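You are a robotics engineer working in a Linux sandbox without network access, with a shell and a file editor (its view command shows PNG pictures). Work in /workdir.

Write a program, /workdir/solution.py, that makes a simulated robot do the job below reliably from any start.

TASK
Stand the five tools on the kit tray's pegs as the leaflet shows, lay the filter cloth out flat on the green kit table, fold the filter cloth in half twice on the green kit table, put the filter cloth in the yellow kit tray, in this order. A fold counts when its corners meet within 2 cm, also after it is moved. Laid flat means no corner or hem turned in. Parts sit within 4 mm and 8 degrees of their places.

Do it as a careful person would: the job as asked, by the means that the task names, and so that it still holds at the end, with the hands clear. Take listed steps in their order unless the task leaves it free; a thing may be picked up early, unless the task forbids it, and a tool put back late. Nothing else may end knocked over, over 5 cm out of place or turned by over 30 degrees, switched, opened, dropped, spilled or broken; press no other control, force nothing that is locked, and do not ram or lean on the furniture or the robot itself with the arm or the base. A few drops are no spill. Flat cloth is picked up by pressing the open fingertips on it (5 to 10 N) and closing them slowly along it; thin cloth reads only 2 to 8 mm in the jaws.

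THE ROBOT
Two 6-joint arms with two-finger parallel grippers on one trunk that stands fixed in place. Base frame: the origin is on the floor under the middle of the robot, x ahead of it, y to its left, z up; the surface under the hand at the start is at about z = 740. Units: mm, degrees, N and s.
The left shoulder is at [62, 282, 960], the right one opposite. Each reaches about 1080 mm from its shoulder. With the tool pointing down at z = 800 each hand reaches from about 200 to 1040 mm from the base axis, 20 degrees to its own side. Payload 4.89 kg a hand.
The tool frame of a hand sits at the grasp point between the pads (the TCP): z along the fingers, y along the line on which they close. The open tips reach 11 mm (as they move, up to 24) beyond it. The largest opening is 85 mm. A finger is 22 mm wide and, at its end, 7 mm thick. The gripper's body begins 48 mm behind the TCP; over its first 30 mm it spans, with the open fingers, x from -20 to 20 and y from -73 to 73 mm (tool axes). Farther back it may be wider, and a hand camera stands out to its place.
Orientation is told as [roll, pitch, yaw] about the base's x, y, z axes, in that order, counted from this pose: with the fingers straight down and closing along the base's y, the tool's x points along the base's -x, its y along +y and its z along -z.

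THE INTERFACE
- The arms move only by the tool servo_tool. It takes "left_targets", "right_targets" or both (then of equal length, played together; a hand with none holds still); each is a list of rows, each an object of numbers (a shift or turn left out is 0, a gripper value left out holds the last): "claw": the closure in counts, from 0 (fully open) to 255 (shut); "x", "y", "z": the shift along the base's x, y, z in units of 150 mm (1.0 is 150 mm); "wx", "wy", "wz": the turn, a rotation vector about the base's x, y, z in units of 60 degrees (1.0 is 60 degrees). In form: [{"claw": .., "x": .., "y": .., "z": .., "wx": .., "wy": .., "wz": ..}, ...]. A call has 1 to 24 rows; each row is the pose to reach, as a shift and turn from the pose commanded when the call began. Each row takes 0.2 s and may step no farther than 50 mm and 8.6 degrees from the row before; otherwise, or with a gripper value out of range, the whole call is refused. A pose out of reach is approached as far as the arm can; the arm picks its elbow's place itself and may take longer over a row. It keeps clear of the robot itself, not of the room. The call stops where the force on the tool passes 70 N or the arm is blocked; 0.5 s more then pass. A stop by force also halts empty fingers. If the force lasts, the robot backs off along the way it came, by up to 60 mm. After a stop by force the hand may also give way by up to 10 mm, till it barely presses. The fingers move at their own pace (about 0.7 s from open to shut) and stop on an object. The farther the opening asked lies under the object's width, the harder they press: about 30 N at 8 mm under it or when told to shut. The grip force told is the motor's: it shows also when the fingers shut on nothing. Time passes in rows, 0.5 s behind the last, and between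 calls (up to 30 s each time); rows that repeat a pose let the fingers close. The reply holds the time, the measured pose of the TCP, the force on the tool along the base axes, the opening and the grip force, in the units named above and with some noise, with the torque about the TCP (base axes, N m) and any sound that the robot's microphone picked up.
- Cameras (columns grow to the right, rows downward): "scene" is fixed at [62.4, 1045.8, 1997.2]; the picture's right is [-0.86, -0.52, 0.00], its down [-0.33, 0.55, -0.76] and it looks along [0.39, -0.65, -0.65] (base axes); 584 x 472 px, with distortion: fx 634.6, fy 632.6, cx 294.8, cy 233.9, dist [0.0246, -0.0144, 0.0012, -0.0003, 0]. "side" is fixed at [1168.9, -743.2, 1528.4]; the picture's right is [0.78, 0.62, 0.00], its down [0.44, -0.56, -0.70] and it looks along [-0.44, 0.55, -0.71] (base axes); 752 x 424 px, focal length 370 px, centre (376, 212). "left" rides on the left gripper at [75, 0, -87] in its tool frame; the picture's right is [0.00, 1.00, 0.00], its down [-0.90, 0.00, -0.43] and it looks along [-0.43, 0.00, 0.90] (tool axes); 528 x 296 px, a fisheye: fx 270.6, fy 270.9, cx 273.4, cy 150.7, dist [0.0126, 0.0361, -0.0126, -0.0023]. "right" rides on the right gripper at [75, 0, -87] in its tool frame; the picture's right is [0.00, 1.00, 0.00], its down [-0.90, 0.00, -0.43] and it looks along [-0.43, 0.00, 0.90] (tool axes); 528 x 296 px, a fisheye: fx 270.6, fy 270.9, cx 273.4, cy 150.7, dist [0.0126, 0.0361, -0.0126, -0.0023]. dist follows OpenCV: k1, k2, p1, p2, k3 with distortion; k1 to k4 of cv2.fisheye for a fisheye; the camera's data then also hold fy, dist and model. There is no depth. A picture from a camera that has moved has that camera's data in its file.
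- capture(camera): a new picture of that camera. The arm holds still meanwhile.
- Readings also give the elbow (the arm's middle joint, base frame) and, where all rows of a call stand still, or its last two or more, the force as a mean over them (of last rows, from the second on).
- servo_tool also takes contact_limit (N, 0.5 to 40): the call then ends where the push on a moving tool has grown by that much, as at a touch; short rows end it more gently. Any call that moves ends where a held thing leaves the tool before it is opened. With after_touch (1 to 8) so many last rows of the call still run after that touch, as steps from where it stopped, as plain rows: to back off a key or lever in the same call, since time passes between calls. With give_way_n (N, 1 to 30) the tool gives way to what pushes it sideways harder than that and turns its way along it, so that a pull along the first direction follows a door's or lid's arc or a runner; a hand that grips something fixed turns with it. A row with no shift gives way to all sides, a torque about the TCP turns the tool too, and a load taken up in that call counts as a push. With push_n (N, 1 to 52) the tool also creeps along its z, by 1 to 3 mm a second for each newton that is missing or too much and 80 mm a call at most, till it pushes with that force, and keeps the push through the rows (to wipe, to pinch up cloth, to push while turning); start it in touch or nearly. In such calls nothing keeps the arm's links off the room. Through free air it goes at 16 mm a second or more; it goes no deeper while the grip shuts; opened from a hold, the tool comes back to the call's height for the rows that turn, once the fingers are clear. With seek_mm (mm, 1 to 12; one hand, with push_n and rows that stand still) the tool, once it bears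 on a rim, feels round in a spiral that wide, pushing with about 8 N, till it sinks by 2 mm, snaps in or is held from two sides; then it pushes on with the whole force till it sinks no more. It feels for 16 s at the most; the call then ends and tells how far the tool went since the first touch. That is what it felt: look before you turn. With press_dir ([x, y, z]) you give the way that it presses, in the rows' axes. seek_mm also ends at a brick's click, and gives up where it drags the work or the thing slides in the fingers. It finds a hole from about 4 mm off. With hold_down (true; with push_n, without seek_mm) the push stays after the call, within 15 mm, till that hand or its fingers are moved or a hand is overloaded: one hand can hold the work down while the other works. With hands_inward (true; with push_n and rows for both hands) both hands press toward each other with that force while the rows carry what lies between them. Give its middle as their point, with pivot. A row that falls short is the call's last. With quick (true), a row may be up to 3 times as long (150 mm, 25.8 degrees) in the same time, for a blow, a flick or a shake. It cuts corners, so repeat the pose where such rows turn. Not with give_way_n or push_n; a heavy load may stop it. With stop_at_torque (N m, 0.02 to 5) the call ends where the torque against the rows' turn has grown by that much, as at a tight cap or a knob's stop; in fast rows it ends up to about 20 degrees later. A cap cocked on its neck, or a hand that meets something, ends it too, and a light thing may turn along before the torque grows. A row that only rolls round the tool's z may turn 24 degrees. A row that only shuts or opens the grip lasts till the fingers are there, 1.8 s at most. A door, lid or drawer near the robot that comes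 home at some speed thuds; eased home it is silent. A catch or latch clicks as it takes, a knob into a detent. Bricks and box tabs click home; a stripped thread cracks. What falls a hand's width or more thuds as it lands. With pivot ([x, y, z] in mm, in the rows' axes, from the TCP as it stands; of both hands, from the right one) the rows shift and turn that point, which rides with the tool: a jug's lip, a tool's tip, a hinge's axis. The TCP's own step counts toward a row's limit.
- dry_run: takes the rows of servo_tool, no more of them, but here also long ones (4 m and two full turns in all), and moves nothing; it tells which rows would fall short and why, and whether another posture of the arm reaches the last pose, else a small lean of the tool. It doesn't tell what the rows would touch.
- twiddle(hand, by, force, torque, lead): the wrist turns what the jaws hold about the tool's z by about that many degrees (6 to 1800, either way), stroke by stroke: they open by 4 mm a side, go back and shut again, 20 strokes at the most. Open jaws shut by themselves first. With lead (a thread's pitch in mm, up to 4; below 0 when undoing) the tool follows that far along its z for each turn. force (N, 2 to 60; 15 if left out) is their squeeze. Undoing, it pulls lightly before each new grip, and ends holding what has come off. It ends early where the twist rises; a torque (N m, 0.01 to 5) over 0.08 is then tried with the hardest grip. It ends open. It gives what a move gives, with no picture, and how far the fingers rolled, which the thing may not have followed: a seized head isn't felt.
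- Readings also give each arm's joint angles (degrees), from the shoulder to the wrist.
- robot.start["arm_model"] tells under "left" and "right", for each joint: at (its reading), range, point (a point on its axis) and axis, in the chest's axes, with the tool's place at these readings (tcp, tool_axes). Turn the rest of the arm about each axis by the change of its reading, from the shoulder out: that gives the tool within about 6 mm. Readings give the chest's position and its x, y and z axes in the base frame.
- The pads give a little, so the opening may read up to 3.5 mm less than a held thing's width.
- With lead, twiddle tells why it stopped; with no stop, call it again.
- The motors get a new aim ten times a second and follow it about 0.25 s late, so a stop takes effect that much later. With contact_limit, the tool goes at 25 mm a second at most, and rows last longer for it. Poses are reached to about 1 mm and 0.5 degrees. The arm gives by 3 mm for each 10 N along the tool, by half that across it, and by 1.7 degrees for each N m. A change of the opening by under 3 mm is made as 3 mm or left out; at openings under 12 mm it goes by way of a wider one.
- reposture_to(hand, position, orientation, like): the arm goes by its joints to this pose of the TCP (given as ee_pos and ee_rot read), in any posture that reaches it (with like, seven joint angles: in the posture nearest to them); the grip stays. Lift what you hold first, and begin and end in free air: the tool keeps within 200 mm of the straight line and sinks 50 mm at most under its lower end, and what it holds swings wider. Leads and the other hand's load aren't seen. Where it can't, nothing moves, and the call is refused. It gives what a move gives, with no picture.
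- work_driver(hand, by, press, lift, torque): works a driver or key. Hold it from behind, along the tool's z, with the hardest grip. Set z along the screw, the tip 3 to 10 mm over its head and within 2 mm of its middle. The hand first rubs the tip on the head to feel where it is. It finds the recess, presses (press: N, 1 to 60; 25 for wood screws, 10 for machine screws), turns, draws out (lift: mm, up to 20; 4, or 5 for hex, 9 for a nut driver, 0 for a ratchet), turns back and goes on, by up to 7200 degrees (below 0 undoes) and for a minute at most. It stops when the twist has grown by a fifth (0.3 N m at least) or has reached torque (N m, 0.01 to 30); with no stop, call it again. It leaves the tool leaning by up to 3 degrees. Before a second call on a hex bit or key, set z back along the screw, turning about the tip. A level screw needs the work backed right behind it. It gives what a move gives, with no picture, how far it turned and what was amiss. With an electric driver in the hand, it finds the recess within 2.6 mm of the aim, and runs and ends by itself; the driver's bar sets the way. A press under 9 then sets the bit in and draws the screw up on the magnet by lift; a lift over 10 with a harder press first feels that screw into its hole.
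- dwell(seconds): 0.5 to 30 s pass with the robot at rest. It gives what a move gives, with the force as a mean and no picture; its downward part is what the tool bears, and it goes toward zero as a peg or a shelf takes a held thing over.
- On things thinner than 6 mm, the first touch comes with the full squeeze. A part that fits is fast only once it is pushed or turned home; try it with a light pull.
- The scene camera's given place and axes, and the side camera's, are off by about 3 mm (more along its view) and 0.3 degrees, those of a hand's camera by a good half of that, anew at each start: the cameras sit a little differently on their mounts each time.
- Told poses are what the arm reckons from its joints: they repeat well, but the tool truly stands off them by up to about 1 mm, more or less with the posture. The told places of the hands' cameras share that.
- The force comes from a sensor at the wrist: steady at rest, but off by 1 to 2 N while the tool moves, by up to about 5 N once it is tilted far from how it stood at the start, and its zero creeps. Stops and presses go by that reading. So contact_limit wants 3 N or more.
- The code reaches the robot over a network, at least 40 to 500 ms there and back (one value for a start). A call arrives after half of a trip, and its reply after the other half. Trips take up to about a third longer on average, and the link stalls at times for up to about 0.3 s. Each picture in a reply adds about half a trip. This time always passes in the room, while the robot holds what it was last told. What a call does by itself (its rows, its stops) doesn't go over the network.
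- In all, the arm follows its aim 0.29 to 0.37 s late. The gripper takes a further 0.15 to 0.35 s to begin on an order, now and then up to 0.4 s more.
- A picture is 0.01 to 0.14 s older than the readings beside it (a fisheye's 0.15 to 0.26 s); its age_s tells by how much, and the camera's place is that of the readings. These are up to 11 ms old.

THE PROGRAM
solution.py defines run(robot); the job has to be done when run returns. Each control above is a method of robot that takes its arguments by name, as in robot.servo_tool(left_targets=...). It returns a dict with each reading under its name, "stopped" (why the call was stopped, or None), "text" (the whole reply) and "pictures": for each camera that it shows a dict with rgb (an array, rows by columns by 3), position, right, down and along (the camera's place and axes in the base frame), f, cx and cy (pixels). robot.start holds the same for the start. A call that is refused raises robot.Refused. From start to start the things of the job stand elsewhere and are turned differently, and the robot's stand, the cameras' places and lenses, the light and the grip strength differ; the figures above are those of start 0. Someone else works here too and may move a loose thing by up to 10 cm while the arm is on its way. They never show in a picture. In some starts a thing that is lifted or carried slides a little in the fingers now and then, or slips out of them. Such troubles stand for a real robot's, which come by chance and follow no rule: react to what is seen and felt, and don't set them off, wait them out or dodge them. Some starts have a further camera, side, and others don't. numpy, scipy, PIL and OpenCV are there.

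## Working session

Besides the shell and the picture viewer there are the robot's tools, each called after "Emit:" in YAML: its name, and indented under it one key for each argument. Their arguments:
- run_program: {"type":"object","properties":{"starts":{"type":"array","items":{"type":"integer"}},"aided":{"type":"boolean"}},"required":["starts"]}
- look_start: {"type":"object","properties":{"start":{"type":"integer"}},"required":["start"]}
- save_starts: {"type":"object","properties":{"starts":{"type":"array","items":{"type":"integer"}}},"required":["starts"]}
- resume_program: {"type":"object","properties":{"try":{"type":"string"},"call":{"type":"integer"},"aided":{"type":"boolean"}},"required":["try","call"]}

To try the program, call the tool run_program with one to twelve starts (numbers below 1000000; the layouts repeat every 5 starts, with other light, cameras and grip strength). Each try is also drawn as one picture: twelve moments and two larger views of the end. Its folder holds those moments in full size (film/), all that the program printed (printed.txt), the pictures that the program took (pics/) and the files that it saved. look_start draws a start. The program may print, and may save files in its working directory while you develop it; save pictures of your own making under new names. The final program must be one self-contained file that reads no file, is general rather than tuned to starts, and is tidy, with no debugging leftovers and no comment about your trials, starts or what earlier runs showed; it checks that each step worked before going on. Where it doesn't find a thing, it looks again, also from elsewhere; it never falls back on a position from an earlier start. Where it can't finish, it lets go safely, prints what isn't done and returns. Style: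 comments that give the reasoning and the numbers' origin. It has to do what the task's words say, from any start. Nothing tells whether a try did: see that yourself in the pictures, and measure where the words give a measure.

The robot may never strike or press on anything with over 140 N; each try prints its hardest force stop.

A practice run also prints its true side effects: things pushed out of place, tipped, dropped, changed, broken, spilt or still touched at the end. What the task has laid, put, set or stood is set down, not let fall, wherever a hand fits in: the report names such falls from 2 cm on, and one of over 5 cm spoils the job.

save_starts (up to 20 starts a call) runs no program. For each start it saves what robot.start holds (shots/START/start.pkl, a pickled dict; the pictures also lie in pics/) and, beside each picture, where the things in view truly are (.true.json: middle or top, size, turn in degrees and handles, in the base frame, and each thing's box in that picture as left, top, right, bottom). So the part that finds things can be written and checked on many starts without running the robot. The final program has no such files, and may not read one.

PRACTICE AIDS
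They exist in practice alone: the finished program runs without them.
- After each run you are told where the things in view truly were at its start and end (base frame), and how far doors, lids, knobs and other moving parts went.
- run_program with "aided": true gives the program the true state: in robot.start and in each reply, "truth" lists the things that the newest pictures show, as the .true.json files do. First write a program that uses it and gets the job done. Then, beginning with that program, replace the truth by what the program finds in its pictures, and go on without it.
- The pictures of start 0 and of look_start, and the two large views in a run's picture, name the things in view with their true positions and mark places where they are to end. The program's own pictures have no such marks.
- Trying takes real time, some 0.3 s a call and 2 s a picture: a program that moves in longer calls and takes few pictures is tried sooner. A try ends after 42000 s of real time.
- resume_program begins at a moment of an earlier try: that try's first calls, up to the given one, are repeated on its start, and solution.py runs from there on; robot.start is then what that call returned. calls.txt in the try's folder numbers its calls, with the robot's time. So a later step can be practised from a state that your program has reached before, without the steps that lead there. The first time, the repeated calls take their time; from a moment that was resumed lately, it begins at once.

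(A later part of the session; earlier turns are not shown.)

```bash
cd /workdir && cat src/40_tools.py
```

```text
# --------------------------------------------------------------------------
# The tools.  Only the right hand reaches the pegs, so the left one sets
# down within its reach those that stand too far to the left.
# --------------------------------------------------------------------------
# Above the 1 to 2 N by which the force reading is off in motion.
TOUCH = 5.0
# A tool may slide down in the fingers by about this much and still be held.
SAG = 15.0
# Both hands reach this spot, and it is well away from the table's edge.
MEETING = np.array([780.0, -70.0])


class ToolWork:
    def __init__(self, bench):
        self.bench = bench
        self.rig = bench.rig
        self.held = None

    def wanted_yaw(self, tool):
        """The leaflet's view from above has the crevice tool's slot along the row, the upholstery tool's across."""
        return self.bench.tray.place[2] + (0.0 if tool.name == "upholstery tool" else 90.0)

    def grip_for(self, hand, tool):
        """The hand's rotation for the best grip on a standing tool; None if it can't reach or has no room.

        A flat tool is taken by its faces, which sets its yaw exactly.  A far one is reached by leaning
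        the hand about the line on which the fingers close, which leaves the pads upright.
        """
        pos = above(tool.place, tool.grip_height + self.bench.floor(tool.place))
        over = pos + (tool.height - tool.grip_height + 34) * UP
        way = self.bench.low_way(tool.place, MEETING, tool)
        farthest = above(max(way, key=lambda spot: dist(spot, arm_base(hand)[:2])), tool.grip_height + 20)
        yaws = outward(hand, pos) + np.arange(-90, 91, 15) if tool.round else tool.place[2] + np.array([0, 180])
        others = self.bench.obstacles(but=tool)
        grips = []
        for yaw, lean in itertools.product(yaws, range(0, 31, 5)):
            rot = facing(yaw, lean)
            if reach_margin(hand, over, rot) < 8 or reach_margin(hand, farthest, rot) < 16:
                continue
            room = clearance(others, *hand_spheres(pos, rot, tool.grip_width + 22))
            if room > (3 if hand == "right" and tool.place[1] > 0 else -3):
                # A leaning hand is wider, which on the way may force the tool up over its neighbours.
                room = min(room, *(clearance(others, *hand_spheres(above(spot, tool.grip_height + 14), rot, tool.grip_width))
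                                   for spot in way[:12]))
                grips.append((min(room, 14.0) - 0.2 * lean - 0.03 * abs(wrap(yaw - self.wanted_yaw(tool))), rot))
        return max(grips, key=lambda grip: grip[0], default=(0, None))[1]

    def free_spot(self, tool, near):
        """A bare place on the table that both hands reach."""
        spots = np.array([(x, y) for x in range(700, 820, 20) for y in range(-180, 61, 20)], float)
        spots = np.array([s for s in spots if all(reach_margin(h, above(s, 190), facing(0)) > 10 for h in HANDS)])
        return spots[np.argmax(np.minimum(self.bench.room(spots, but=tool), 120) - 0.05 * np.linalg.norm(spots - near, axis=1))]

    def holds(self, hand, tool):
        return abs(self.rig.gap(hand) - tool.grip_width) < 0.4 * tool.grip_width

    def pick(self, hand, tool):
        """Take a standing tool and lift it clear."""
        rig, bench = self.rig, self.bench
        floor = bench.floor(tool.place)
        for _ in range(3):
            rot = self.grip_for(hand, tool)
            if rot is None:
                raise Beyond(f"the {tool.name} is out of the {hand} hand's reach")
            # From just over the tool it is seen once more, as it may have been moved meanwhile.
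            bench.travel_alone(hand, above(tool.place[:2] - 70 * tool_axes(rot)[:2, 2], floor + tool.height + 32), rot)
            views = [rig.picture(hand)]
            place = tool.fit(views, tool.place, floor=floor)
            if tool.match(views, tool.solid(place, floor)) < 0.5:
                raise Trouble(f"the {tool.name} is no longer where it was")
            moved, tool.place = dist(place[:2], tool.place[:2]), place
            if moved < 10:
                break
        if not tool.round:
            rot = yawed(wrap(tool.place[2] - yaw_of(rot), 180)) * rot
        rig.move(hand, above(tool.place, floor + tool.height + 28), rot, gap=tool.grip_width + 22)
        if rig.move(hand, above(tool.place, floor + tool.grip_height), contact_limit=TOUCH):
            raise Trouble(f"the fingers touched something on the way down to the {tool.name}")
        rig.jaws({hand: 0.0})
        if not self.holds(hand, tool):
            raise Trouble(f"the fingers missed the {tool.name}")
        self.held = hand

    def foot_in_hand(self, hand, tool, picture):
        """By how much the foot of a held tool has slid along the pads, as a shift on the table."""
        pos, turned = self.rig.pos(hand), yawed(yaw_of(self.rig.rot(hand)))

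        def solid(seat):
            rings = tool.rings @ Rotation.from_euler("y", seat[1], degrees=True).as_matrix().T
            return pos + (rings + [seat[0], 0, -tool.grip_height]) @ turned.as_matrix().T
        seat = climb(lambda s: class_counts(*silhouette(picture, solid(s))) @ tool.weights, [0, 0], [4, 4], 5)
        print(tool.name, "seat", seat, tool.match([picture], solid(seat)))  # DBG
        if abs(seat[1]) > 8 or abs(seat[0]) > 7:
            raise Trouble(f"the {tool.name} hangs askew in the {hand} hand")
        # The picture tells the shift to about 1.5 mm, so a lesser one is no news.
        return turned.apply([seat[0] * (abs(seat[0]) > 2.5), 0, 0])[:2]

    def carry(self, hand, tool, spots, yaw, last=0.0, least=14.0):
        """Take the held tool to some spots in turn and bring the hand to a yaw.

        Its foot stays as low as clears everything, so that it has little way to fall and to roll if it slips.
        """
        rig = self.rig
        start, rot = rig.aim[hand]
        obstacles = self.bench.obstacles(but=tool)
        spots = np.vstack([self.bench.low_way(start, spots[0], tool), *spots[1:]])
        # The hand turns where there is most room.
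        shares = np.r_[0.0, np.clip(self.bench.room(spots[1:], but=tool), 15, 100).cumsum()]
        rots = [yawed(wrap(yaw - yaw_of(rot)) * share / shares[-1]) * rot for share in shares]

        def lowest(spot, rot):
            for foot in np.arange(least, 160.0, 6.0) + self.bench.floor(spot):
                load = tool.solid(np.r_[spot, yaw_of(rot)], foot)[:, ::2].reshape(-1, 3)
                load = np.vstack([load, (load[:12] + above(spot, foot)) / 2])
                hand_room = clearance(obstacles, *hand_spheres(above(spot, foot + tool.grip_height), rot, rig.gap(hand)))
                if min(clearance(obstacles, load - SAG * UP, 0.0), hand_room) > 4:
                    break
            return foot
        feet = np.array([lowest(spot, rot) for spot, rot in zip(spots, rots)])
        feet = ndimage.maximum_filter1d(np.r_[feet[:-1], max(feet[-1], last)], 3)
        feet = (feet - 14.0 * np.abs(np.subtract.outer(range(len(feet)), range(len(feet))))).max(axis=1)
        way = [(above(spot, foot + tool.grip_height), rot) for spot, foot, rot in zip(spots, feet, rots)]
        stopped = rig.follow({hand: [(pos, within_reach(hand, pos, rot)) for pos, rot in way]}, speed=145)
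        if stopped or not self.holds(hand, tool):
            raise Trouble(stopped or f"the {tool.name} has left the {hand} hand")

    def let_go(self, hand, tool):
        """Open by a little only, as neighbours may stand close, and rise clear of the tool."""
        self.held = None
        self.rig.jaws({hand: min(self.rig.gap(hand) + 10, MAX_GAP)})
        pos = self.rig.aim[hand][0] + (tool.height - tool.grip_height + 45) * UP
        self.rig.move(hand, pos, within_reach(hand, pos, self.rig.aim[hand][1]), speed=150)

    def set_down(self, hand, tool, spot, yaw, **how):
        self.carry(hand, tool, [spot], yaw, **how)
        self.rig.move(hand, above(spot, tool.grip_height - 8), speed=25, contact_limit=TOUCH)
        self.let_go(hand, tool)
        tool.place = np.r_[spot, yaw]

    def pass_over(self, tool):
        """The left hand stands the tool within the right one's reach."""
        self.pick("left", tool)
        yaw = yaw_of(self.rig.aim["left"][1])
        if tool_axes(self.rig.aim["left"][1])[2, 2] < -0.99 and not tool.round:
            yaw += wrap(self.wanted_yaw(tool) - yaw, 180)
        self.set_down("left", tool, self.free_spot(tool, MEETING), yaw)

    def put_on_peg(self, tool):
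        rig, bench = self.rig, self.bench
        self.pick("right", tool)
        yaw, peg = self.wanted_yaw(tool), bench.peg(tool)
        ahead = heading(bench.tray.place[2])
        # With the peg off to one side of the fingers, one picture shows both it and the held tool.
        spots = [peg - 75 * ahead] if tool.name != "upholstery tool" else [peg - 85 * ahead + 10 * left_of(ahead),
                                                                           peg - 85 * ahead - 30 * left_of(ahead),
                                                                           peg - 65 * left_of(ahead)]
        spots[-1] = spots[-1] + 25 * heading(yaw)
        self.carry("right", tool, spots, yaw, last=TRAY_WALL + SAG + 5)
        picture = rig.picture("right")
        aim = peg - self.foot_in_hand("right", tool, picture)
        found = find_peg(picture, peg)
        print(tool.name, "peg", None if found is None else found - peg)  # DBG
        if found is None or dist(found, peg) > 3:
            bench.gauged = False
            raise Trouble("the peg is no longer where it was")
        self.feel_onto_peg(tool, aim)
        self.let_go("right", tool)
        tool.place = np.r_[peg, yaw]

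    def feel_onto_peg(self, tool, aim):
        """Lower the held tool over its peg, which it fits to little more than 1 mm.

        The tray is loose and would follow a rubbing search.  So if the socket's rim lands on the peg, the
        tool is lifted and put down again a little aside, first along the pads, which don't centre it.
        """
        rig = self.rig
        hover, rot = tool.grip_height + TRAY_WALL + SAG, rig.aim["right"][1]
        for aside in [(0, 0), (1.6, 0), (-1.6, 0), (0.8, 1.4), (-0.8, -1.4), (0.8, -1.4), (-0.8, 1.4), (3.2, 0), (-3.2, 0)]:
            spot = from_frame(np.r_[aim, yaw_of(rot)], aside)
            stopped = rig.follow({"right": [(above(rig.aim["right"][0], hover), rot), (above(spot, hover), rot)]}, speed=130)
            rig.aim["right"] = (rig.pos("right"), rot)
            rig.move("right", above(spot, tool.grip_height - 4), speed=20, contact_limit=TOUCH)
            if stopped or not self.holds("right", tool):
                raise Trouble(stopped or f"the {tool.name} has left the right hand")
            hover = rig.pos("right")[2] - TABLE_Z + 3
            print("tap", aside, hover - 3 - tool.grip_height)  # DBG
            if hover - 3 - tool.grip_height < PEG_TOP - 5:
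                return
        raise Trouble(f"the {tool.name} does not go onto its peg")

    # ---- a tool that has fallen over ----

    def plan_raising(self, tool):
        """A grip on a fallen tool's socket and the way to where it is set down: (hand, waypoints, upright).

        The hand leans toward the tool's mouth, so that a quarter turn stands the tool up and leaves the
        hand leaning the other way.  Where no arm can do that, the tool is first laid down at a better place.
        """
        rot, foot = resting(tool.rings, tool.place)
        axis = rot[:, 2]
        socket = foot + 21 * axis + self.bench.floor(tool.place) * UP
        across = unit(np.cross(UP, axis))
        obstacles = self.bench.obstacles(but=tool)
        table = [((self.bench.front + 400, 0, 0), np.array([400.0, 1000.0]), 0.0)]
        spot = self.free_spot(tool, (730, -110))
        raised = Rotation.from_rotvec(-across * np.arccos(axis[2]))
        plans = []
        for hand, lean, side, roll in itertools.product(HANDS, (45, 35, 25, 0, -25, -45), (1, -1), (0, 15, -15)):
            along = Rotation.from_rotvec(across * (90 + lean), degrees=True).apply(axis)
            axes = np.array([np.cross(side * across, along), side * across, along]).T
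            grip = Rotation.from_rotvec(axis * roll, degrees=True) * Rotation.from_matrix(axes @ TOOL_AXES)
            # The socket's middle lies 9 mm up the pads, which keeps the tips off the table.
            pos = socket - (14 + 0.3 * abs(roll)) * tool_axes(grip)[:, 2]
            lifted = pos + 60 * UP
            room = clearance(obstacles, *hand_spheres(pos, grip, 54))
            if min(reach_margin(hand, p, grip) for p in (pos, lifted)) < 4 or room < -4:
                continue
            for upright, yaw, high in itertools.product((True, False), range(-180, 180, 20), (0, 130)):
                turn = yawed(yaw) * (raised if upright else Rotation.identity())
                if (lean < 25 or roll) if upright else abs(wrap(bearing(turn.apply(axis)) - 180)) > 100:
                    continue
                end = above(spot, 21 if upright else 19) + turn.apply(pos - socket)
                cost = (300 * (not upright) + abs(lean - 45 * upright) + 3 * abs(roll) + 0.2 * abs(yaw) - 10 * min(room, 6)
                        + 0.1 * np.degrees(grip.magnitude()) + high)
                plans.append((cost, hand, [(pos, grip), (lifted + high * UP, grip),
                                           (np.r_[end[:2], lifted[2] + high], turn * grip), (end, turn * grip)], upright))
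        for _, hand, way, upright in sorted(plans, key=lambda plan: plan[0]):
            load = way[0][1].inv().apply(socket + np.outer([0, 0.5, 1], (tool.height - 21) * axis) - way[0][0])
            if reach_margin(hand, *way[-1]) > 4 and all(
                    reach_margin(hand, pos, rot) > 4 and clearance(obstacles + table, *hand_spheres(pos, rot, 50)) > 0
                    and clearance(obstacles, pos + rot.apply(load), 20.0) > 5 for pos, rot in poses_along(way[1:])):
                return hand, way, upright
        raise Beyond(f"the fallen {tool.name} is out of reach")

    def raise_fallen(self, tool):
        rig, bench = self.rig, self.bench
        middle = from_frame(tool.place, [0.4 * tool.height, 0])
        hand = min(HANDS, key=lambda h: dist(middle, arm_base(h)[:2]))
        views = []
        for aside in (-70, 70):
            pos = above(middle + [0, aside], 170)
            bench.travel_alone(hand, pos, within_reach(hand, pos, facing(0)))
            views.append(rig.picture(hand))
        tool.place = None
        tool.place = bench.find_tool(tool, views)
        if tool.place is None or len(tool.place) == 3:
            return
        hand, (grip, lifted, over, end), upright = self.plan_raising(tool)
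        bench.travel_alone(hand, *lifted, gap=54)
        rig.move(hand, grip[0] + 32 * UP)
        if rig.move(hand, *grip, contact_limit=TOUCH) and dist(rig.pos(hand), grip[0]) > 6:
            raise Trouble(f"the fingers touched something on the way down to the fallen {tool.name}")
        rig.jaws({hand: 0.0})
        if not 28 < rig.gap(hand) < 48:
            raise Trouble(f"the fingers missed the fallen {tool.name}")
        stopped = rig.follow({hand: [lifted, over, (end[0] + 18 * UP, end[1])]}, speed=140)
        if stopped:
            raise Trouble(stopped)
        rig.move(hand, end[0] - 12 * UP, speed=25, contact_limit=TOUCH)
        self.withdraw(hand, 60.0)
        bench.survey(1)

    def withdraw(self, hand, gap):
        """Open the fingers, draw them back along their length and rise."""
        self.rig.jaws({hand: min(gap, MAX_GAP)})
        pos, rot = self.rig.aim[hand]
        back = pos - 50 * tool_axes(rot)[:, 2] + 10 * UP
        self.rig.follow({hand: [(p, within_reach(hand, p, rot)) for p, _ in
                                poses_along([(pos, rot), (back, rot), (above(back, max(back[2] - TABLE_Z, 170)), rot)])]})

    # ---- the whole step ----

    def misplaced(self):
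        """Look at the row from two sides; gives the tools that are not seen on their pegs as wanted."""
        bench, views = self.bench, []
        for aside in (-60, 60):
            pos = above(from_frame(bench.tray.place, (75, aside)), 200)
            bench.travel_alone("right", pos, within_reach("right", pos, facing(bench.tray.place[2])))
            views.append(self.rig.picture("right"))
        wrong = []
        for tool in bench.tools:
            wanted = np.r_[bench.peg(tool), self.wanted_yaw(tool)]
            place = tool.fit(views, wanted, step=4.0, floor=TRAY_FLOOR)
            print(tool.name, place - wanted, tool.match(views, tool.solid(place, TRAY_FLOOR)))  # DBG
            if (tool.match(views, tool.solid(place, TRAY_FLOOR)) < 0.35 or dist(place[:2], wanted[:2]) > 6
                    or abs(place[2] - wanted[2]) > 8):
                wrong.append(tool)
        return wrong

    def recover(self, tool):
        """Set down what a hand still holds, to take it anew; else free the hands and look at everything."""
        rig, hand = self.rig, self.held
        if hand is not None and self.holds(hand, tool):
            return self.set_down(hand, tool, self.free_spot(tool, MEETING), yaw_of(rig.aim[hand][1]), least=SAG + 7)
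        self.held = None
        for hand in HANDS:
            if rig.pos(hand)[2] < TABLE_Z + 160:
                self.withdraw(hand, rig.gap(hand) + 12)
        self.bench.survey()

    def stand(self, tool):
        """Work on a tool until it is on its peg, or can't be found or reached."""
        troubled, in_vain = False, 0
        for _ in range(30):
            try:
                if troubled:
                    self.recover(tool)
                troubled = False
                if tool.place is None:
                    self.bench.survey(len(LOOKOUTS))
                    if tool.place is None:
                        raise Beyond(f"the {tool.name} is not in sight")
                elif not self.bench.gauged:
                    self.bench.gauge_tray()
                elif len(tool.place) > 3:
                    self.raise_fallen(tool)
                elif self.grip_for("right", tool) is None:
                    self.pass_over(tool)
                else:
                    return self.put_on_peg(tool)
            except Trouble as trouble:
                print(f"{tool.name}: {trouble}")
                troubled = True
                in_vain += isinstance(trouble, Beyond)
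                if in_vain == 2:
                    break
        self.recover(tool)

    def stand_all(self):
        """Stand the tools on their pegs in the leaflet's order; gives those with which that failed."""
        todo = self.bench.tools
        for again in (False, True):
            if again:
                self.bench.survey()
            for tool in todo:
                self.stand(tool)
            todo = self.misplaced()
            if not todo:
                break
        return todo
```

```bash
cd /workdir && cat src/45_outline.py src/50_cloth.py
```

```text
# --------------------------------------------------------------------------
# Seeing the cloth.  Its folds hardly show, so all is read from its outline.
# --------------------------------------------------------------------------
# The filter cloth's sides, as measured when it lies flat.
LONG, SHORT = 350.0, 292.0
CELL = 2.0
CELLS = np.stack(np.meshgrid(np.arange(540, 1140, CELL), np.arange(-760, 560, CELL), indexing="ij"), -1)
# A jutting point of the outline: where, which way, and by how many square mm it is off a right-angled corner.
Tip = collections.namedtuple("Tip", "point way flaw")
# A turned-in corner takes away some 300 square mm at least; half a pixel along both edges makes 60.
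CLEAN = 130.0


class Outline:
    """The patch of the table that the cloth covers; `near` tells it from the leaflet, which is as pale."""

    def __init__(self, bench, pictures, near, height=1.0):
        seen = np.array([picture.sample(picture.classes, level(CELLS, height)) for picture in pictures])
        pale, other = (np.isin(seen, colours).sum(axis=0) for colours in ([BEIGE, GREY], [BLUE, YELLOW]))
        bare = (seen == GREEN).any(axis=0) | (other >= np.maximum(pale, 1))
        rows, columns = np.moveaxis(np.round((CELLS - GRID[0, 0]) / GRID_STEP).astype(int), -1, 0)
        on_table = bench.top[rows, columns] & (CELLS[..., 0] > bench.front + RIM + 2)
        labels, count = ndimage.label(ndimage.binary_opening((pale > 0) & ~bare & on_table, np.ones((4, 4))))
        patches = [i for i, size in enumerate(np.bincount(labels.ravel())) if i and size * CELL ** 2 > 3000]
        if not patches:
            raise Trouble("the cloth is not in sight")
        self.mask = labels == min(patches, key=lambda i: np.linalg.norm(CELLS[labels == i] - near, axis=1).min())
        self.mask = ndimage.binary_fill_holes(ndimage.binary_dilation(self.mask, iterations=2) & (pale > 0) & ~bare & on_table)
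        self.cells = CELLS[self.mask]
        self.middle = self.cells.mean(axis=0)
        # 1 for cloth, -1 for none, 0 where no picture tells.
        self.votes = np.where(self.mask, 1.0, -1.0 * bare)

    def _fit(self, inside, around, reach, start, steps):
        """Fit a shape, given by how deep points lie inside it; gives its numbers and the area that it gets wrong."""
        near = (np.linalg.norm(CELLS - around, axis=-1) < reach) & (self.votes != 0)
        points, votes = CELLS[near], self.votes[near]

        def cover(numbers):
            return np.clip(0.5 + inside(numbers, points) / CELL, 0, 1)
        best = climb(lambda numbers: cover(numbers) @ votes, start, steps, 5)
        return best, np.abs(cover(best) - (votes > 0)).sum() * CELL ** 2

    def corner(self, point, way):
        def inside(tip, points):
            return ((tip[:2] - points) @ np.array([heading(tip[2] - 45), heading(tip[2] + 45)]).T).min(axis=-1)
        tip, flaw = self._fit(inside, point - 14 * heading(way), 38.0, [*point, way], [4, 4, 8])
        nearest = self.cells[np.linalg.norm(self.cells - tip[:2], axis=1).argmin()]
        # A tip that is cut off is the plainest sign of a turned-in corner, so it counts twice.
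        short = dist(nearest, tip[:2])
        return Tip(tip[:2] if short < 6 else nearest, tip[2], flaw + short ** 2)

    def tips(self):
        """The places where cloth fills the least of a circle about the outline."""
        contours, _ = cv2.findContours(self.mask.astype(np.uint8), cv2.RETR_EXTERNAL, cv2.CHAIN_APPROX_NONE)
        columns, rows = max(contours, key=len)[:, 0].T
        disc = cv2.getStructuringElement(cv2.MORPH_ELLIPSE, (31, 31)).astype(np.float32)
        filled = cv2.filter2D((self.votes >= 0).astype(np.float32), -1, disc / disc.sum())[rows, columns]
        filled = np.minimum(filled, 0.05 + cv2.filter2D(self.mask.astype(np.float32), -1, disc / disc.sum())[rows, columns])
        jutting = (filled == ndimage.minimum_filter1d(filled, 31, mode="wrap")) & (filled < 0.43)
        tips = []
        for point in CELLS[rows[jutting], columns[jutting]]:
            if all(dist(point, tip.point) > 20 for tip in tips):
                behind = self.cells[np.linalg.norm(self.cells - point, axis=1) < 40].mean(axis=0)
                tips.append(self.corner(point, bearing(point - behind)))
        return tips

    def rectangle(self):
        """The nearest rectangle: its place, with the yaw of its longer side, its sides, and its four corners."""
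        middle, sides, yaw = cv2.minAreaRect(self.cells.astype(np.float32))
        found, _ = self._fit(lambda box, points: -box_distance(box[:3], box[3:] / 2, points), middle,
                             0.75 * max(sides), [*middle, yaw + 90 * (sides[1] > sides[0]), max(sides), min(sides)],
                             [2, 2, 1, 4, 4])
        signs = np.array([(1, 1), (-1, 1), (-1, -1), (1, -1)])
        return found[:3], found[3:], [self.corner(from_frame(found, sign * found[3:] / 2), found[2] + bearing(sign))
                                      for sign in signs]

    def clean_edges(self):
        """Pairs of clean corners that are a whole side apart; the cloth lies left of the way from one to the other."""
        for first, second in itertools.permutations([tip for tip in self.tips() if tip.flaw < 1.5 * CLEAN], 2):
            along = bearing(second.point - first.point)
            length = min((LONG, SHORT), key=lambda side: abs(side - dist(first.point, second.point)))
            if (-14 < dist(first.point, second.point) - length < 10
                    and max(abs(wrap(first.way - along + 135)), abs(wrap(second.way - along + 45))) < 18):
                yield first, second, length

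# --------------------------------------------------------------------------
# Handling cloth: pinching it up, leading it through the air and laying it down.
# --------------------------------------------------------------------------
# A pinch draws this much cloth up into a ridge.  Its outer finger stands just inside the hem, 8 mm, since a
# finger that comes from outside rides over the cloth; and half its width and 5 mm from the side.
SPAN, HEM, INSET = 40.0, 48.0, 16.0
# A layer of cloth reads 1.2 mm in the jaws, four of them 3.2 mm or more.
ONE_LAYER, FOUR_LAYERS = 0.7, 3.0


def tips_at(point, rot, gap=0.0):
    """The pose with the fingertips to both sides of a point and their lowest edge at its height."""
    axes = tool_axes(rot)
    return point + (11 * abs(axes[2, 0]) + (gap / 2 + 7) * abs(axes[2, 1])) * UP - tip_reach(gap) * axes[:, 2], rot


def reaching(hand, point, rot, gap=0.0):
    """As tips_at, with the hand leaned outward by as much as the reach asks."""
    axis = np.r_[-left_of(heading(outward(hand, point))), 0.0]
    for lean in range(0, 70, 2):
        pose = tips_at(point, Rotation.from_rotvec(axis * lean, degrees=True) * rot, gap)
        if reach_margin(hand, *pose) > 8:
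            return pose
    raise Beyond(f"the {hand} hand does not reach that far")


class ClothHands:
    def __init__(self, bench):
        self.bench = bench
        self.rig = bench.rig
        # For each hand that holds cloth: the point between its fingertips, and its rotation.
        self.held = {}
        # Whether the finger next to the cloth's edge is the one on the tool's +y (1) or -y (-1).
        self.outer = {}

    def plan_grips(self, wishes):
        """Cost and rotations of the best way to pinch at {hand: (spot, outer finger's bearing, turn to come)}.

        The hands lean only about the line on which the fingers close, so that both tips bear on the cloth.
        """
        obstacles = self.bench.obstacles()
        options = [[(0.0, pose[1], hand_spheres(*tips_at(*pose), 0.0))] for hand, pose in self.held.items()]
        for hand, (spot, way, turn) in wishes.items():
            options.append([])
            for yaw, lean in itertools.product((way - 90, way + 90), range(-36, 37, 4)):
                pos, rot = tips_at(above(spot + SPAN / 2 * heading(way), 0), facing(yaw, lean), SPAN)
                roll = wrap(yaw - outward(hand, spot) - 10 * SIDE[hand])
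                roll = max(abs(roll), abs(roll + turn))
                spheres = hand_spheres(pos, rot, SPAN)
                room = clearance(obstacles, *spheres)
                if room > -3 and reach_margin(hand, pos + 50 * UP, rot) > 6:
                    options[-1].append((abs(lean) + 0.05 * roll + 100 * (roll > 145) + 5 * max(10 - room, 0), rot, spheres))
        for choice in sorted(itertools.product(*options), key=lambda choice: sum(grip[0] for grip in choice)):
            (first, first_radii), (last, last_radii) = choice[0][2], choice[-1][2]
            apart = np.linalg.norm(first[:, None] - last, axis=-1) - first_radii[:, None] - last_radii
            if len(choice) == 1 or apart.min() > 25:
                return sum(grip[0] for grip in choice), {hand: grip[1] for hand, grip in zip(wishes, choice[len(self.held):])}
        return np.inf, None

    def pinch(self, spots, rots, ways=None, span=SPAN, push=7.0, least=ONE_LAYER):
        """Press open fingertips on the cloth and close them on the spots.

        With `ways`, the outer fingers' bearings, the inner fingers stand still and only the hem is drawn in.
        """
        def pose(hand, height, gap):
            back = 0.0 if ways is None else gap / 2 * heading(ways[hand])
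            return tips_at(above(spots[hand] + back, height + self.bench.floor(spots[hand])), rots[hand], span)
        stopped = self.rig.follow({hand: [pose(hand, 45, span), pose(hand, 7, span)] for hand in spots}, gap=span)
        gaps = [span, span, *np.linspace(span, 0, 6 if ways is None else 7)[1:]]
        # The fingers lag the arm by about a row.
        rows = list(zip([span] + gaps, gaps + [0.0] * (ways is not None)))
        stopped = stopped or self.rig.play({hand: [(*pose(hand, 7, before), gap) for before, gap in rows] for hand in spots},
                                           push_n=push, press_dir=[0, 0, -1])
        for hand, spot in spots.items():
            self.held[hand] = (above(spot, 3 + self.bench.floor(spot)), rots[hand])
            self.outer[hand] = 1.0 if ways is None else np.sign(tool_axes(rots[hand])[:2, 1] @ heading(ways[hand]))
        if stopped or min(map(self.rig.gap, spots)) < least:
            raise Trouble(stopped or "the pinch has missed the cloth")

    def turned(self, hand, way):
        """A holding hand's rotation with its outer finger toward a bearing."""
        rot = self.held[hand][1]
        return yawed(wrap(way - bearing(self.outer[hand] * tool_axes(rot)[:, 1]))) * rot

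    def middle(self):
        return np.mean([point[:2] for point, _ in self.held.values()], axis=0)

    def station(self, middle, height, across=None, rots=None):
        """The holding hands about a middle, as far apart as they are; `across` is the bearing from right to left."""
        half = np.zeros(2) if len(self.held) == 1 else (self.held["left"][0] - self.held["right"][0])[:2] / 2
        half = half if across is None else np.linalg.norm(half) * heading(across)
        return {hand: (above(middle + SIDE[hand] * half, height), (rots or {}).get(hand, rot))
                for hand, (_, rot) in self.held.items()}

    def lead(self, *stations, speed=200.0):
        """Take the cloth through some stations; two hands swing round each other and so keep it taut."""
        paths = {hand: [] for hand in self.held}
        for goal in stations:
            first, last = (np.array([station[hand][0] for hand in paths]) for station in (self.held, goal))
            turn = max(np.degrees((goal[hand][1] * self.held[hand][1].inv()).magnitude()) for hand in paths)
            count = 1 + int(max(np.linalg.norm(last - first, axis=1).max() / (0.2 * speed), turn / 7.5))
            for share in np.arange(1, count + 1) / count:
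                points = first + (last - first) * share
                if len(paths) == 2:
                    width = dist(*first) + (dist(*last) - dist(*first)) * share
                    points = points.mean(axis=0) + (points - points.mean(axis=0)) * width / dist(*points)
                for hand, point in zip(paths, points):
                    paths[hand].append(reaching(hand, point, between(self.held[hand], goal[hand], share)[1]))
            self.held = dict(goal)
        stopped = self.rig.follow(paths, speed=245)
        if stopped or min(map(self.rig.gap, paths)) < ONE_LAYER:
            raise Trouble(stopped or "the cloth has slipped from the fingers")

    def stretch(self):
        """Draw the hands apart until the cloth pulls back."""
        across = unit(self.held["left"][0] - self.held["right"][0])
        before = dist(*map(self.rig.pos, HANDS))
        self.rig.follow({hand: [(self.rig.aim[hand][0] + 30 * SIDE[hand] * across, self.rig.aim[hand][1])] for hand in HANDS},
                        speed=20, contact_limit=3.5)
        # The stop comes a little late, by some 3 mm for each hand.
        gained = (dist(*map(self.rig.pos, HANDS)) - before) / 2 - 3
        self.held = {hand: (point + SIDE[hand] * gained * across, rot) for hand, (point, rot) in self.held.items()}

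    def touch_down(self, way, end, hanging, rots=None, low=10.0, flatter=1.0):
        """Lay hanging cloth out toward a bearing.

        The hands go ahead faster than they sink, which sweeps the lower edge back before it can tuck under.
        """
        steps = ((hanging + 52, hanging + 25), (hanging - 8, hanging - 14), (24, low + 13), (0, low))
        stations = [self.station(end - flatter * back * heading(way), height, rots=rots) for back, height in steps]
        height = max(min(hanging + 30, 330), *(point[2] - TABLE_Z for point, _ in self.held.values()))
        self.lead(self.station(self.middle(), height), stations[0])
        self.lead(*stations[1:], speed=170)

    def rise(self, hands, by=55.0):
        for hand in hands:
            self.held.pop(hand, None)
        poses = {hand: (self.rig.aim[hand][0] + by * UP, self.rig.aim[hand][1]) for hand in hands}
        self.rig.follow({hand: [(pos, within_reach(hand, pos, rot))] for hand, (pos, rot) in poses.items()})

    def release(self, *hands):
        self.rig.jaws({hand: 55.0 for hand in hands})
        self.rise(hands, 70.0)

    def unpinch(self):
        """Undo a pinch: the fingers open while they press, and so smooth the ridge out."""
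        gaps = [None, None, *np.linspace(0, SPAN + 4, 7)[1:], SPAN + 4]
        rows = {}
        for hand in self.held:
            pos, rot = self.rig.aim[hand]
            out = np.r_[unit(self.outer[hand] * tool_axes(rot)[:2, 1]), 0.0]
            rows[hand] = [(pos + out * (before or 0.0) / 2, rot, gap) for before, gap in zip([0.0] + gaps, gaps)]
        self.rig.play(rows, push_n=5.0, press_dir=[0, 0, -1])
        self.rise(list(rows))

    def sweep_off(self, way):
        """Let go of a fold; the rear finger pushes it over, so that it falls ahead and not back on the cloth."""
        self.rig.jaws({hand: 22.0 for hand in self.held})
        ahead = np.r_[42 * heading(way), 3.0]
        self.rig.follow({hand: [reaching(hand, point + ahead + rise * UP, rot) for rise in (0, 45)]
                         for hand, (point, rot) in self.held.items()}, speed=150)
        self.held = {}

    def slide(self, spots, by, rots, gap=0.0, turn=0.0, **how):
        """Press fingertips on the cloth and draw it over the table; the hands stay down."""
        rots = {hand: reaching(hand, above(max(spot, spot + by, key=lambda p: dist(p, arm_base(hand)[:2])), 50), rots[hand])[1]
                for hand, spot in spots.items()}
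        self.bench.travel({hand: tips_at(above(spot, 10), rots[hand], gap) for hand, spot in spots.items()}, gap)
        shares = np.r_[0.0, 0.0, np.linspace(0, 1, 2 + int(max(np.linalg.norm(by) / 12, abs(turn) / 4))), 1.0]
        self.rig.play({hand: [(*tips_at(above(spot + share * by, 10), yawed(share * turn) * rots[hand], gap), None)
                              for share in shares] for hand, spot in spots.items()}, push_n=5.0, press_dir=[0, 0, -1], **how)
```

```bash
cd /workdir && cat src/55_clothwork.py
```

```text
# --------------------------------------------------------------------------
# The cloth's steps.  The lowest point of a hanging cloth is a corner, and so is the tail of one that
# is laid out in a line.  That gives both ends of a diagonal, those a third corner, and that a side.
# --------------------------------------------------------------------------
# The cloth's sides after 0, 1 and 2 folds; a fold's loop takes up some 3 mm.
FOLDED = np.array([(LONG, SHORT), (SHORT, LONG / 2 - 3), (LONG / 2 - 3, SHORT / 2 - 3)])
# A corner that is taken along its bisector is held this far from its tip.
EAR = 55.0
# The half that ends up on top comes out some 4 mm the longer, so the crease is set off toward it.
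CREASE_OFFSET = 2.0
# The folded cloth is stiff enough to stand out this far over the table's edge.
OVERHANG = 32.0


def corner_grip(tip, end):
    """The spot and the outer finger's bearing for a corner at the first (-1) or last (1) end of an edge, or alone (0)."""
    way = tip.way - 45 * end
    return tip.point - (HEM if end else EAR) * heading(way) - end * INSET * heading(way + 90), way


class ClothWork:
    def __init__(self, bench):
        self.bench = bench
        self.rig = bench.rig
        self.hands = ClothHands(bench)
        self.near = None
        # How many folds have been made since the cloth was seen flat, and which way it was last laid.
        self.folds = 0
        self.last_way = None

    def tray_side(self):
        tray = self.bench.tray
        return from_frame(tray.place, tray.half * [(1, 1), (1, -1), (-1, 1), (-1, -1)])[:, 1].max()

    def place_for(self, width):
        """The middle of the best place for the open cloth, so wide along the table's edge, and the room around it."""
        bench, half = self.bench, np.array([LONG + SHORT - width, width]) / 2
        border = np.array([p for s in np.linspace(-1, 1, 60) for p in ((s, 1), (1, s))]) * half
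        tray_room = np.arange(-40.0, 60.0, 2.0)
        middles = np.array([(bench.front + 14 + half[0], self.tray_side() + half[1] + room) for room in tray_room])
        bin_room = np.full(len(middles), 100.0) if bench.bin.place is None else box_distance(
            bench.bin.place, bench.bin.half, middles[:, None] + border).min(axis=1)
        room = np.minimum(np.minimum(tray_room, bin_room), 36.0)
        # Where it does not fit, its left side at least is to lie free, to be taken next.
        best = room.argmax() if room.max() >= 0 else np.argmax(np.minimum(bin_room, 10.0) + 0.1 * tray_room)
        return middles[best], room.max()

    # ---- looking ----

    def look(self, hand, spots, height, cloth_height=1.0):
        """The outline as one hand sees it from some spots; shut fingers hide the least."""
        pictures = []
        for spot in spots:
            pose = above(spot, height), within_reach(hand, above(spot, height), facing(0, -10))
            if self.hands.held:
                self.bench.travel({hand: pose}, 0.0)
            else:
                self.bench.travel_alone(hand, *pose, gap=0.0)
            pictures.append(self.rig.picture(hand))
        if hand == "right":
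            self.bench.gauge_front(pictures[0])
        outline = Outline(self.bench, pictures, self.near, cloth_height)
        self.near = outline.middle
        return outline

    def overview(self):
        """Two views of the whole cloth, from as close as its size allows."""
        ahead, aside, height = ((-25, 80, 270), (-16, 65, 200), (28, 45, 150))[self.folds]
        x = np.clip(self.near[0] + ahead, self.bench.front + 100, self.bench.front + 200)
        return self.look("left" if self.near[1] > 130 else "right", [(x, self.near[1] + s * aside) for s in (-1, 1)],
                         height, self.bench.floor(self.near) + 1 + 3 * self.folds)

    def search(self):
        """Find the cloth anywhere on the table, by what it hides at the height of a heap's girth."""
        bench = self.bench
        near = self.near if self.near is not None else bench.heap[0][:2] if bench.heap is not None else MEETING
        try:
            outline = Outline(bench, bench.look_over(2), near, 25.0)
        except Trouble:
            outline = Outline(bench, bench.look_over(len(LOOKOUTS)), near)
        self.near = outline.middle
        return outline

    def folds_seen(self, outline):
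        """Whether the outline is that of the cloth flat or neatly folded, as it should be by now."""
        _, sides, corners = outline.rectangle()
        excess = sides - FOLDED[self.folds]
        fill = len(outline.cells) * CELL ** 2 / sides.prod()
        print("folds", self.folds, "excess", excess, "fill %.3f" % fill, "flaws", [int(c.flaw) for c in corners], _)  # DBG
        if self.folds == 0:
            return np.abs(excess).max() < 9 and fill > 0.975 and max(tip.flaw for tip in corners) < CLEAN
        return excess.min() > -9 and excess.max() < 17 and fill > 0.94

    # ---- taking hold ----

    def plan_corners(self, corners, way=None):
        grips = {hand: corner_grip(*corner) for hand, corner in corners.items()}
        return self.hands.plan_grips({hand: (spot, out, 0.0 if way is None else wrap(way - out))
                                      for hand, (spot, out) in grips.items()})

    def take_corners(self, corners, way=None):
        """Pinch {hand: (tip, end)}, after a last look at each from close by."""
        _, rots = self.plan_corners(corners, way)
        if rots is None:
            raise Trouble("the fingers can't get at the cloth's corner")
        self.bench.travel({hand: reaching(hand, above(tip.point - 25 * heading(tip.way), 60), rots[hand], MAX_GAP)
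                           for hand, (tip, _) in corners.items()}, MAX_GAP)
        spots, ways = {}, {}
        for hand, (tip, end) in corners.items():
            seen = Outline(self.bench, [self.rig.picture(hand)], tip.point).corner(tip.point, tip.way)
            print(hand, "corner", tip, "->", seen)  # DBG
            if dist(seen.point, tip.point) > 22:
                raise Trouble("the cloth's corner is no longer where it was")
            spots[hand], ways[hand] = corner_grip(seen, end)
            rots[hand] = yawed(seen.way - tip.way) * rots[hand]
        self.hands.pinch(spots, rots, ways)

    def take_heap(self):
        """Take a fold of the heap, as high up as there is one, and well away from any wall under it."""
        bench, outline = self.bench, self.search()
        bench.heap = None
        hand = "left" if outline.middle[1] > -60 else "right"
        cells = outline.cells
        depth = ndimage.distance_transform_edt(outline.mask)[outline.mask] * CELL
        walls = np.min([box_distance(place, half, cells) for place, half, _ in bench.obstacles()], axis=0)
        far = np.linalg.norm(cells - arm_base(hand)[:2], axis=1) - 890
        spot = cells[np.argmax(np.minimum(depth, 45) + 2 * np.minimum(walls, 50) - 0.3 * np.maximum(far, 0))]
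        rot = reaching(hand, above(spot, 100), facing(outward(hand, spot)))[1]
        bench.travel_alone(hand, *tips_at(above(spot, 100), rot), gap=52.0, lowest=130)
        for height in (40.0, 20.0):
            self.rig.move(hand, *tips_at(above(spot, height), rot), contact_limit=TOUCH)
            self.rig.jaws({hand: 0.0})
            if self.rig.gap(hand) > 2 * ONE_LAYER:
                self.hands.held[hand] = (above(spot, height), rot)
                return
            self.rig.jaws({hand: 52.0})
        self.hands.pinch({hand: spot}, {hand: rot})

    def take_anywhere(self, outline):
        """Take the tip that is most like a corner, or else the heap."""
        for tip in sorted(outline.tips(), key=lambda tip: tip.flaw - 2 * dist(tip.point, outline.middle)):
            hand = "left" if tip.point[1] > 0 else "right"
            if tip.point[0] > self.bench.front + 12 and self.plan_corners({hand: (tip, 0)})[1]:
                self.bench.park(OTHER[hand])
                return self.take_corners({hand: (tip, 0)})
        self.take_heap()

    # ---- opening it ----

    def lay_in_line(self):
        """The one holding hand lays the cloth out along the table's front, toward its own side; gives where it ends."""
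        hand, = self.hands.held
        end = np.array([self.bench.front + 110, 330.0 if hand == "left" else self.tray_side() + 40])
        self.hands.touch_down(90 * SIDE[hand], end, 420.0, rots={hand: facing(0)}, flatter=1.15 if hand == "left" else 1.0)
        self.near = end - (0, 120 * SIDE[hand])
        return end

    def take_diagonal(self):
        """Lay the cloth out and take its tail, hand over hand, until the two hands hold opposite corners."""
        for _ in range(5):
            hand, = self.hands.held
            self.bench.park(OTHER[hand])
            end = self.lay_in_line()
            outline = self.look(OTHER[hand], [end + (25, -370 * SIDE[hand])], 230)
            tail = max(outline.tips(), key=lambda tip: dist(tip.point, end))
            whole = dist(tail.point, end) > np.hypot(LONG, SHORT) - EAR - 25
            print("tail", tail, dist(tail.point, end))  # DBG
            if not whole:
                self.hands.release(hand)
                self.bench.park(hand)
            self.take_corners({OTHER[hand]: (tail, 0)})
            if whole:
                return
        raise Trouble("the cloth does not hang out to its full length")

    def open_roughly(self):
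        """Laid down from its diagonal, the cloth shows its other corners as two peaks; the left hand moves on to one."""
        bench, hands = self.bench, self.hands
        self.take_diagonal()
        drop = LONG * SHORT / np.hypot(LONG, SHORT)
        y = self.tray_side() + 60 + np.hypot(LONG, SHORT) / 2 - EAR
        hands.lead(hands.station(np.array([bench.front + 150, y]), drop + 40, 90, {hand: facing(0) for hand in HANDS}))
        hands.stretch()
        hands.touch_down(180, np.array([bench.front + 35, y]), drop)
        hands.release("left")
        bench.gauge_bin()
        self.near = np.array([bench.front + 130, y])
        outline = self.look("left", [(bench.front + 190, y + 50)], 220)
        anchor = hands.held["right"][0][:2]
        # The right hand holds its corner this far along each of the two sides.
        along = EAR * np.sqrt(0.5)
        peaks = [(tip.flaw + 5 * abs(dist(tip.point, anchor) - np.hypot(side - along, along)) + self.crowding(side)
                  + self.plan_corners({"left": (tip, 1)}, 0)[0], tip, side)
                 for tip in outline.tips() if tip.point[0] > anchor[0] + drop / 2 for side in (LONG, SHORT)]
        print("peaks", peaks)  # DBG
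        cost, tip, side = min(peaks, key=lambda peak: peak[0], default=(np.inf, None, None))
        if cost == np.inf:
            raise Trouble("no third corner of the cloth shows")
        self.take_corners({"left": (tip, 1)}, 0)
        self.lay_open(0, side, {"left": hands.turned("left", 0), "right": facing(45)}, (along - INSET) / 2)

    def crowding(self, width):
        return 8.0 * np.clip(12 - self.place_for(width)[1], 0, 25)

    def lay_open(self, way, width, rots, aside=0.0):
        """Hang the cloth from the side that the hands hold, and lay it out away from the robot (0) or toward it (180)."""
        bench, hands = self.bench, self.hands
        (x, y), _ = self.place_for(width)
        self.near, self.last_way = np.array([x, y]), way
        depth = LONG + SHORT - width
        hanging, end = depth - HEM, x + (depth / 2 - HEM) * heading(way)[0]

        def station(at, height):
            return hands.station(np.array([at, y + aside]), height, 90, rots)
        hands.lead(hands.station(hands.middle(), hanging + 20), station(bench.front + 100, hanging + 25))
        if aside:
            hands.stretch()
        if way:
            hands.touch_down(way, np.array([end, y]), hanging, low=5.0)
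            return hands.unpinch()
        # Drawn in over the table's edge, the cloth is combed flat.  Upright, the hands reach only so far.
        reached = min(end, 860.0)
        last = [station(reached - 60, 45), station(reached, 5)]
        for point, _ in (station["right"] for station in last):
            point[1] = max(point[1], self.tray_side() + 18)
        hands.lead(station(bench.front - 35, hanging), station(bench.front - 40, 80), *last)
        spots = {hand: point[:2] + (10, -30 * SIDE[hand]) for hand, (point, _) in hands.held.items()}
        hands.unpinch()
        if end > reached + 3:
            hands.slide(spots, np.array([end - reached, 0.0]), {hand: facing(0) for hand in HANDS})
            hands.rise(HANDS)

    def relay(self, outline):
        """Lay the cloth anew from a side that lies well, if there is one: hems at the lower side fall out."""
        plans = []
        for (first, last, side), way in itertools.product(outline.clean_edges(), (0, 180)):
            out = bearing(last.point - first.point) - 90
            if abs(wrap(way - out)) < 105:
                corners = dict(zip(HANDS if way else HANDS[::-1], ((first, -1), (last, 1))))
                again = self.last_way is not None and abs(wrap(out - self.last_way)) < 45
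                cost = self.plan_corners(corners, way)[0] + first.flaw + last.flaw + self.crowding(side)
                plans.append((cost + 250 * again + 0.2 * way, corners, way, side))
        print("edges", [(int(p[0]) if p[0] < 1e9 else None, [c[0].point for c in p[1].values()], *p[2:]) for p in plans])  # DBG
        cost, corners, way, side = min(plans, key=lambda plan: plan[0], default=(np.inf, None, None, None))
        if cost < np.inf:
            self.take_corners(corners, way)
            self.lay_open(way, side, {hand: self.hands.turned(hand, way) for hand in HANDS})
        return cost < np.inf

    # ---- folding and stowing ----

    def fold_once(self, outline):
        """Both hands lift the cloth by its midline, so that the halves hang together, and lay it down."""
        hands = self.hands
        place, sides, _ = outline.rectangle()
        way = wrap(place[2] - 45, 180) + 45
        across = heading(wrap(way - 45, 180) + 135)
        spots = {hand: place[:2] - CREASE_OFFSET * heading(way) + SIDE[hand] * (sides[1] / 2 - INSET - 2) * across
                 for hand in HANDS}
        _, rots = hands.plan_grips({hand: (spot, way, 0.0) for hand, spot in spots.items()})
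        if rots is None:
            raise Trouble("the fingers can't get at the cloth's midline")
        self.bench.travel({hand: tips_at(above(spots[hand], 45), rots[hand], SPAN) for hand in HANDS}, SPAN)
        hands.pinch(spots, rots)
        self.folds, self.near = 1, np.array([min(place[0], self.bench.front + 165), place[1]])
        hands.touch_down(way, self.near + (LONG / 4 - SPAN / 2) * heading(way), (LONG - SPAN) / 2)
        hands.sweep_off(way)

    def fold_again(self, outline):
        """The same with one hand, whose wide pinch takes in both layers and makes a ridge stiff enough to stand out."""
        hands = self.hands
        place, _, _ = outline.rectangle()
        yaw = wrap(place[2] + 135, 180) - 45
        spot = place[:2] + CREASE_OFFSET * heading(yaw + 90)
        rot = reaching("right", above(spot, 45), facing(yaw))[1]
        self.bench.travel_alone("right", *tips_at(above(spot, 45), rot, 80.0), gap=80.0)
        hands.pinch({"right": spot}, {"right": rot}, span=80.0, push=8.0, least=FOUR_LAYERS)
        # The new fold ends near the table's edge, where both hands get at it.
        end = np.array([self.bench.front + 58, max(self.tray_side() + 130, -120.0)])
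        self.folds, self.near = 2, end + (35, 0)
        # The outer corners sag by some 15 mm.
        hands.touch_down(180, end, SHORT / 2 - 40 + 15, rots={"right": facing(-90)})
        hands.sweep_off(180)

    def stow(self, outline):
        """A pinch from above would miss the lower of four layers, and they would shift.

        So the left hand slides the fold out over the table's edge, where the right one takes it by its faces.
        """
        rig, bench, hands = self.rig, self.bench, self.hands
        place, sides, _ = outline.rectangle()
        y, askew = place[1], wrap(place[2] - 90, 180)
        by = np.array([bench.front - OVERHANG + sides[1] / 2 - place[0], 0.0])
        # The elbow's end stop lets the hand lean by some 80 degrees here.
        leaning = facing(-90, 72, 0)
        grip = above((bench.front - 5, y), 3) - tip_reach(0) * tool_axes(leaning)[:, 2]
        way_in = [(above((bench.front - 80, y), 130), facing(-90)), (grip - 45 * tool_axes(leaning)[:, 2], leaning)]
        bench.travel({"right": way_in[0]}, 66.0)
        stopped = rig.move("right", *way_in[1])
        hands.slide({"left": place[:2]}, by, {"left": facing(askew)}, gap=70.0, turn=-askew, hold_down=True)
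        stopped = stopped or rig.move("right", grip, speed=120)
        rig.jaws({"right": 0.0})
        if stopped or not FOUR_LAYERS < rig.gap("right") < 12:
            rig.jaws({"right": 66.0})
            rig.move("right", *way_in[1])
            rig.shift("left", np.r_[OVERHANG + 18, 0, 0], speed=60, push_n=5.0, press_dir=[0, 0, -1])
            bench.park("left")
            rig.move("right", *way_in[0])
            raise Trouble(stopped or "the fingers have missed the folded cloth")
        bench.park("left")
        hands.held["right"] = (above((bench.front - 5, y), -3), leaning)
        # The cloth is laid in over the tray's left wall, and ends in the middle of its compartment.
        tray, hanging = bench.tray.place, sides[1] - OVERHANG + 5
        wall, upright = bench.tray.half[1], facing(tray[2])
        self.near = from_frame(tray, COMPARTMENT)
        steps = [(wall + 75, hanging + 33), (wall, 100), (wall - 52, 55), (wall - 102, 42), (sides[1] / 2 - hanging, 16)]
        stations = [hands.station(from_frame(tray, (COMPARTMENT[0], aside)), height, rots={"right": upright})
                    for aside, height in steps]
        hands.lead(hands.station(np.array([bench.front + 10, y]), 45, rots={"right": facing(-90, 40, 0)}),
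                   hands.station(np.array([bench.front + 80, y]), hanging + 33, rots={"right": facing(-90)}), stations[0],
                   speed=150)
        hands.lead(*stations[1:], speed=150)
        hands.sweep_off(tray[2] - 90)

    # ---- the whole step ----

    def recover(self):
        """Hands on the table let go; of hands in the air, one keeps the cloth, to lay it out anew."""
        rig, hands = self.rig, self.hands
        hands.held = {hand: (rig.pos(hand) + tip_reach(0) * tool_axes(rig.rot(hand))[:, 2], rig.rot(hand))
                      for hand in hands.held}
        if any(point[2] > TABLE_Z + 25 for point, _ in hands.held.values()):
            self.folds = 0
            keeper = next((hand for hand in HANDS[::-1] if hand in hands.held and rig.gap(hand) > ONE_LAYER), None)
            for hand in set(hands.held) - {keeper}:
                hands.release(hand)
        elif hands.held:
            hands.unpinch()
        if not hands.held:
            self.search()

    def advance(self):
        """Look at the cloth and take it one step on; gives whether it is seen folded in the tray."""
        if self.near is None:
            self.take_heap()
        if self.hands.held:
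            self.open_roughly()
        outline = self.overview()
        if not self.folds_seen(outline):
            if self.folds:
                self.folds = 0
                raise Trouble("the fold has come out askew")
            if not self.relay(outline):
                self.take_anywhere(outline)
        elif self.folds == 2 and self.bench.floor(outline.middle):
            return True
        else:
            (self.fold_once, self.fold_again, self.stow)[self.folds](outline)
        return False

    def finish(self):
        """Lay the cloth flat, fold it twice and stow it; gives whether that worked."""
        troubled = False
        for _ in range(30):
            try:
                if troubled:
                    self.recover()
                troubled = False
                if self.advance():
                    return True
            except Trouble as trouble:
                print(f"filter cloth: {trouble}")
                troubled = True
        return False
```

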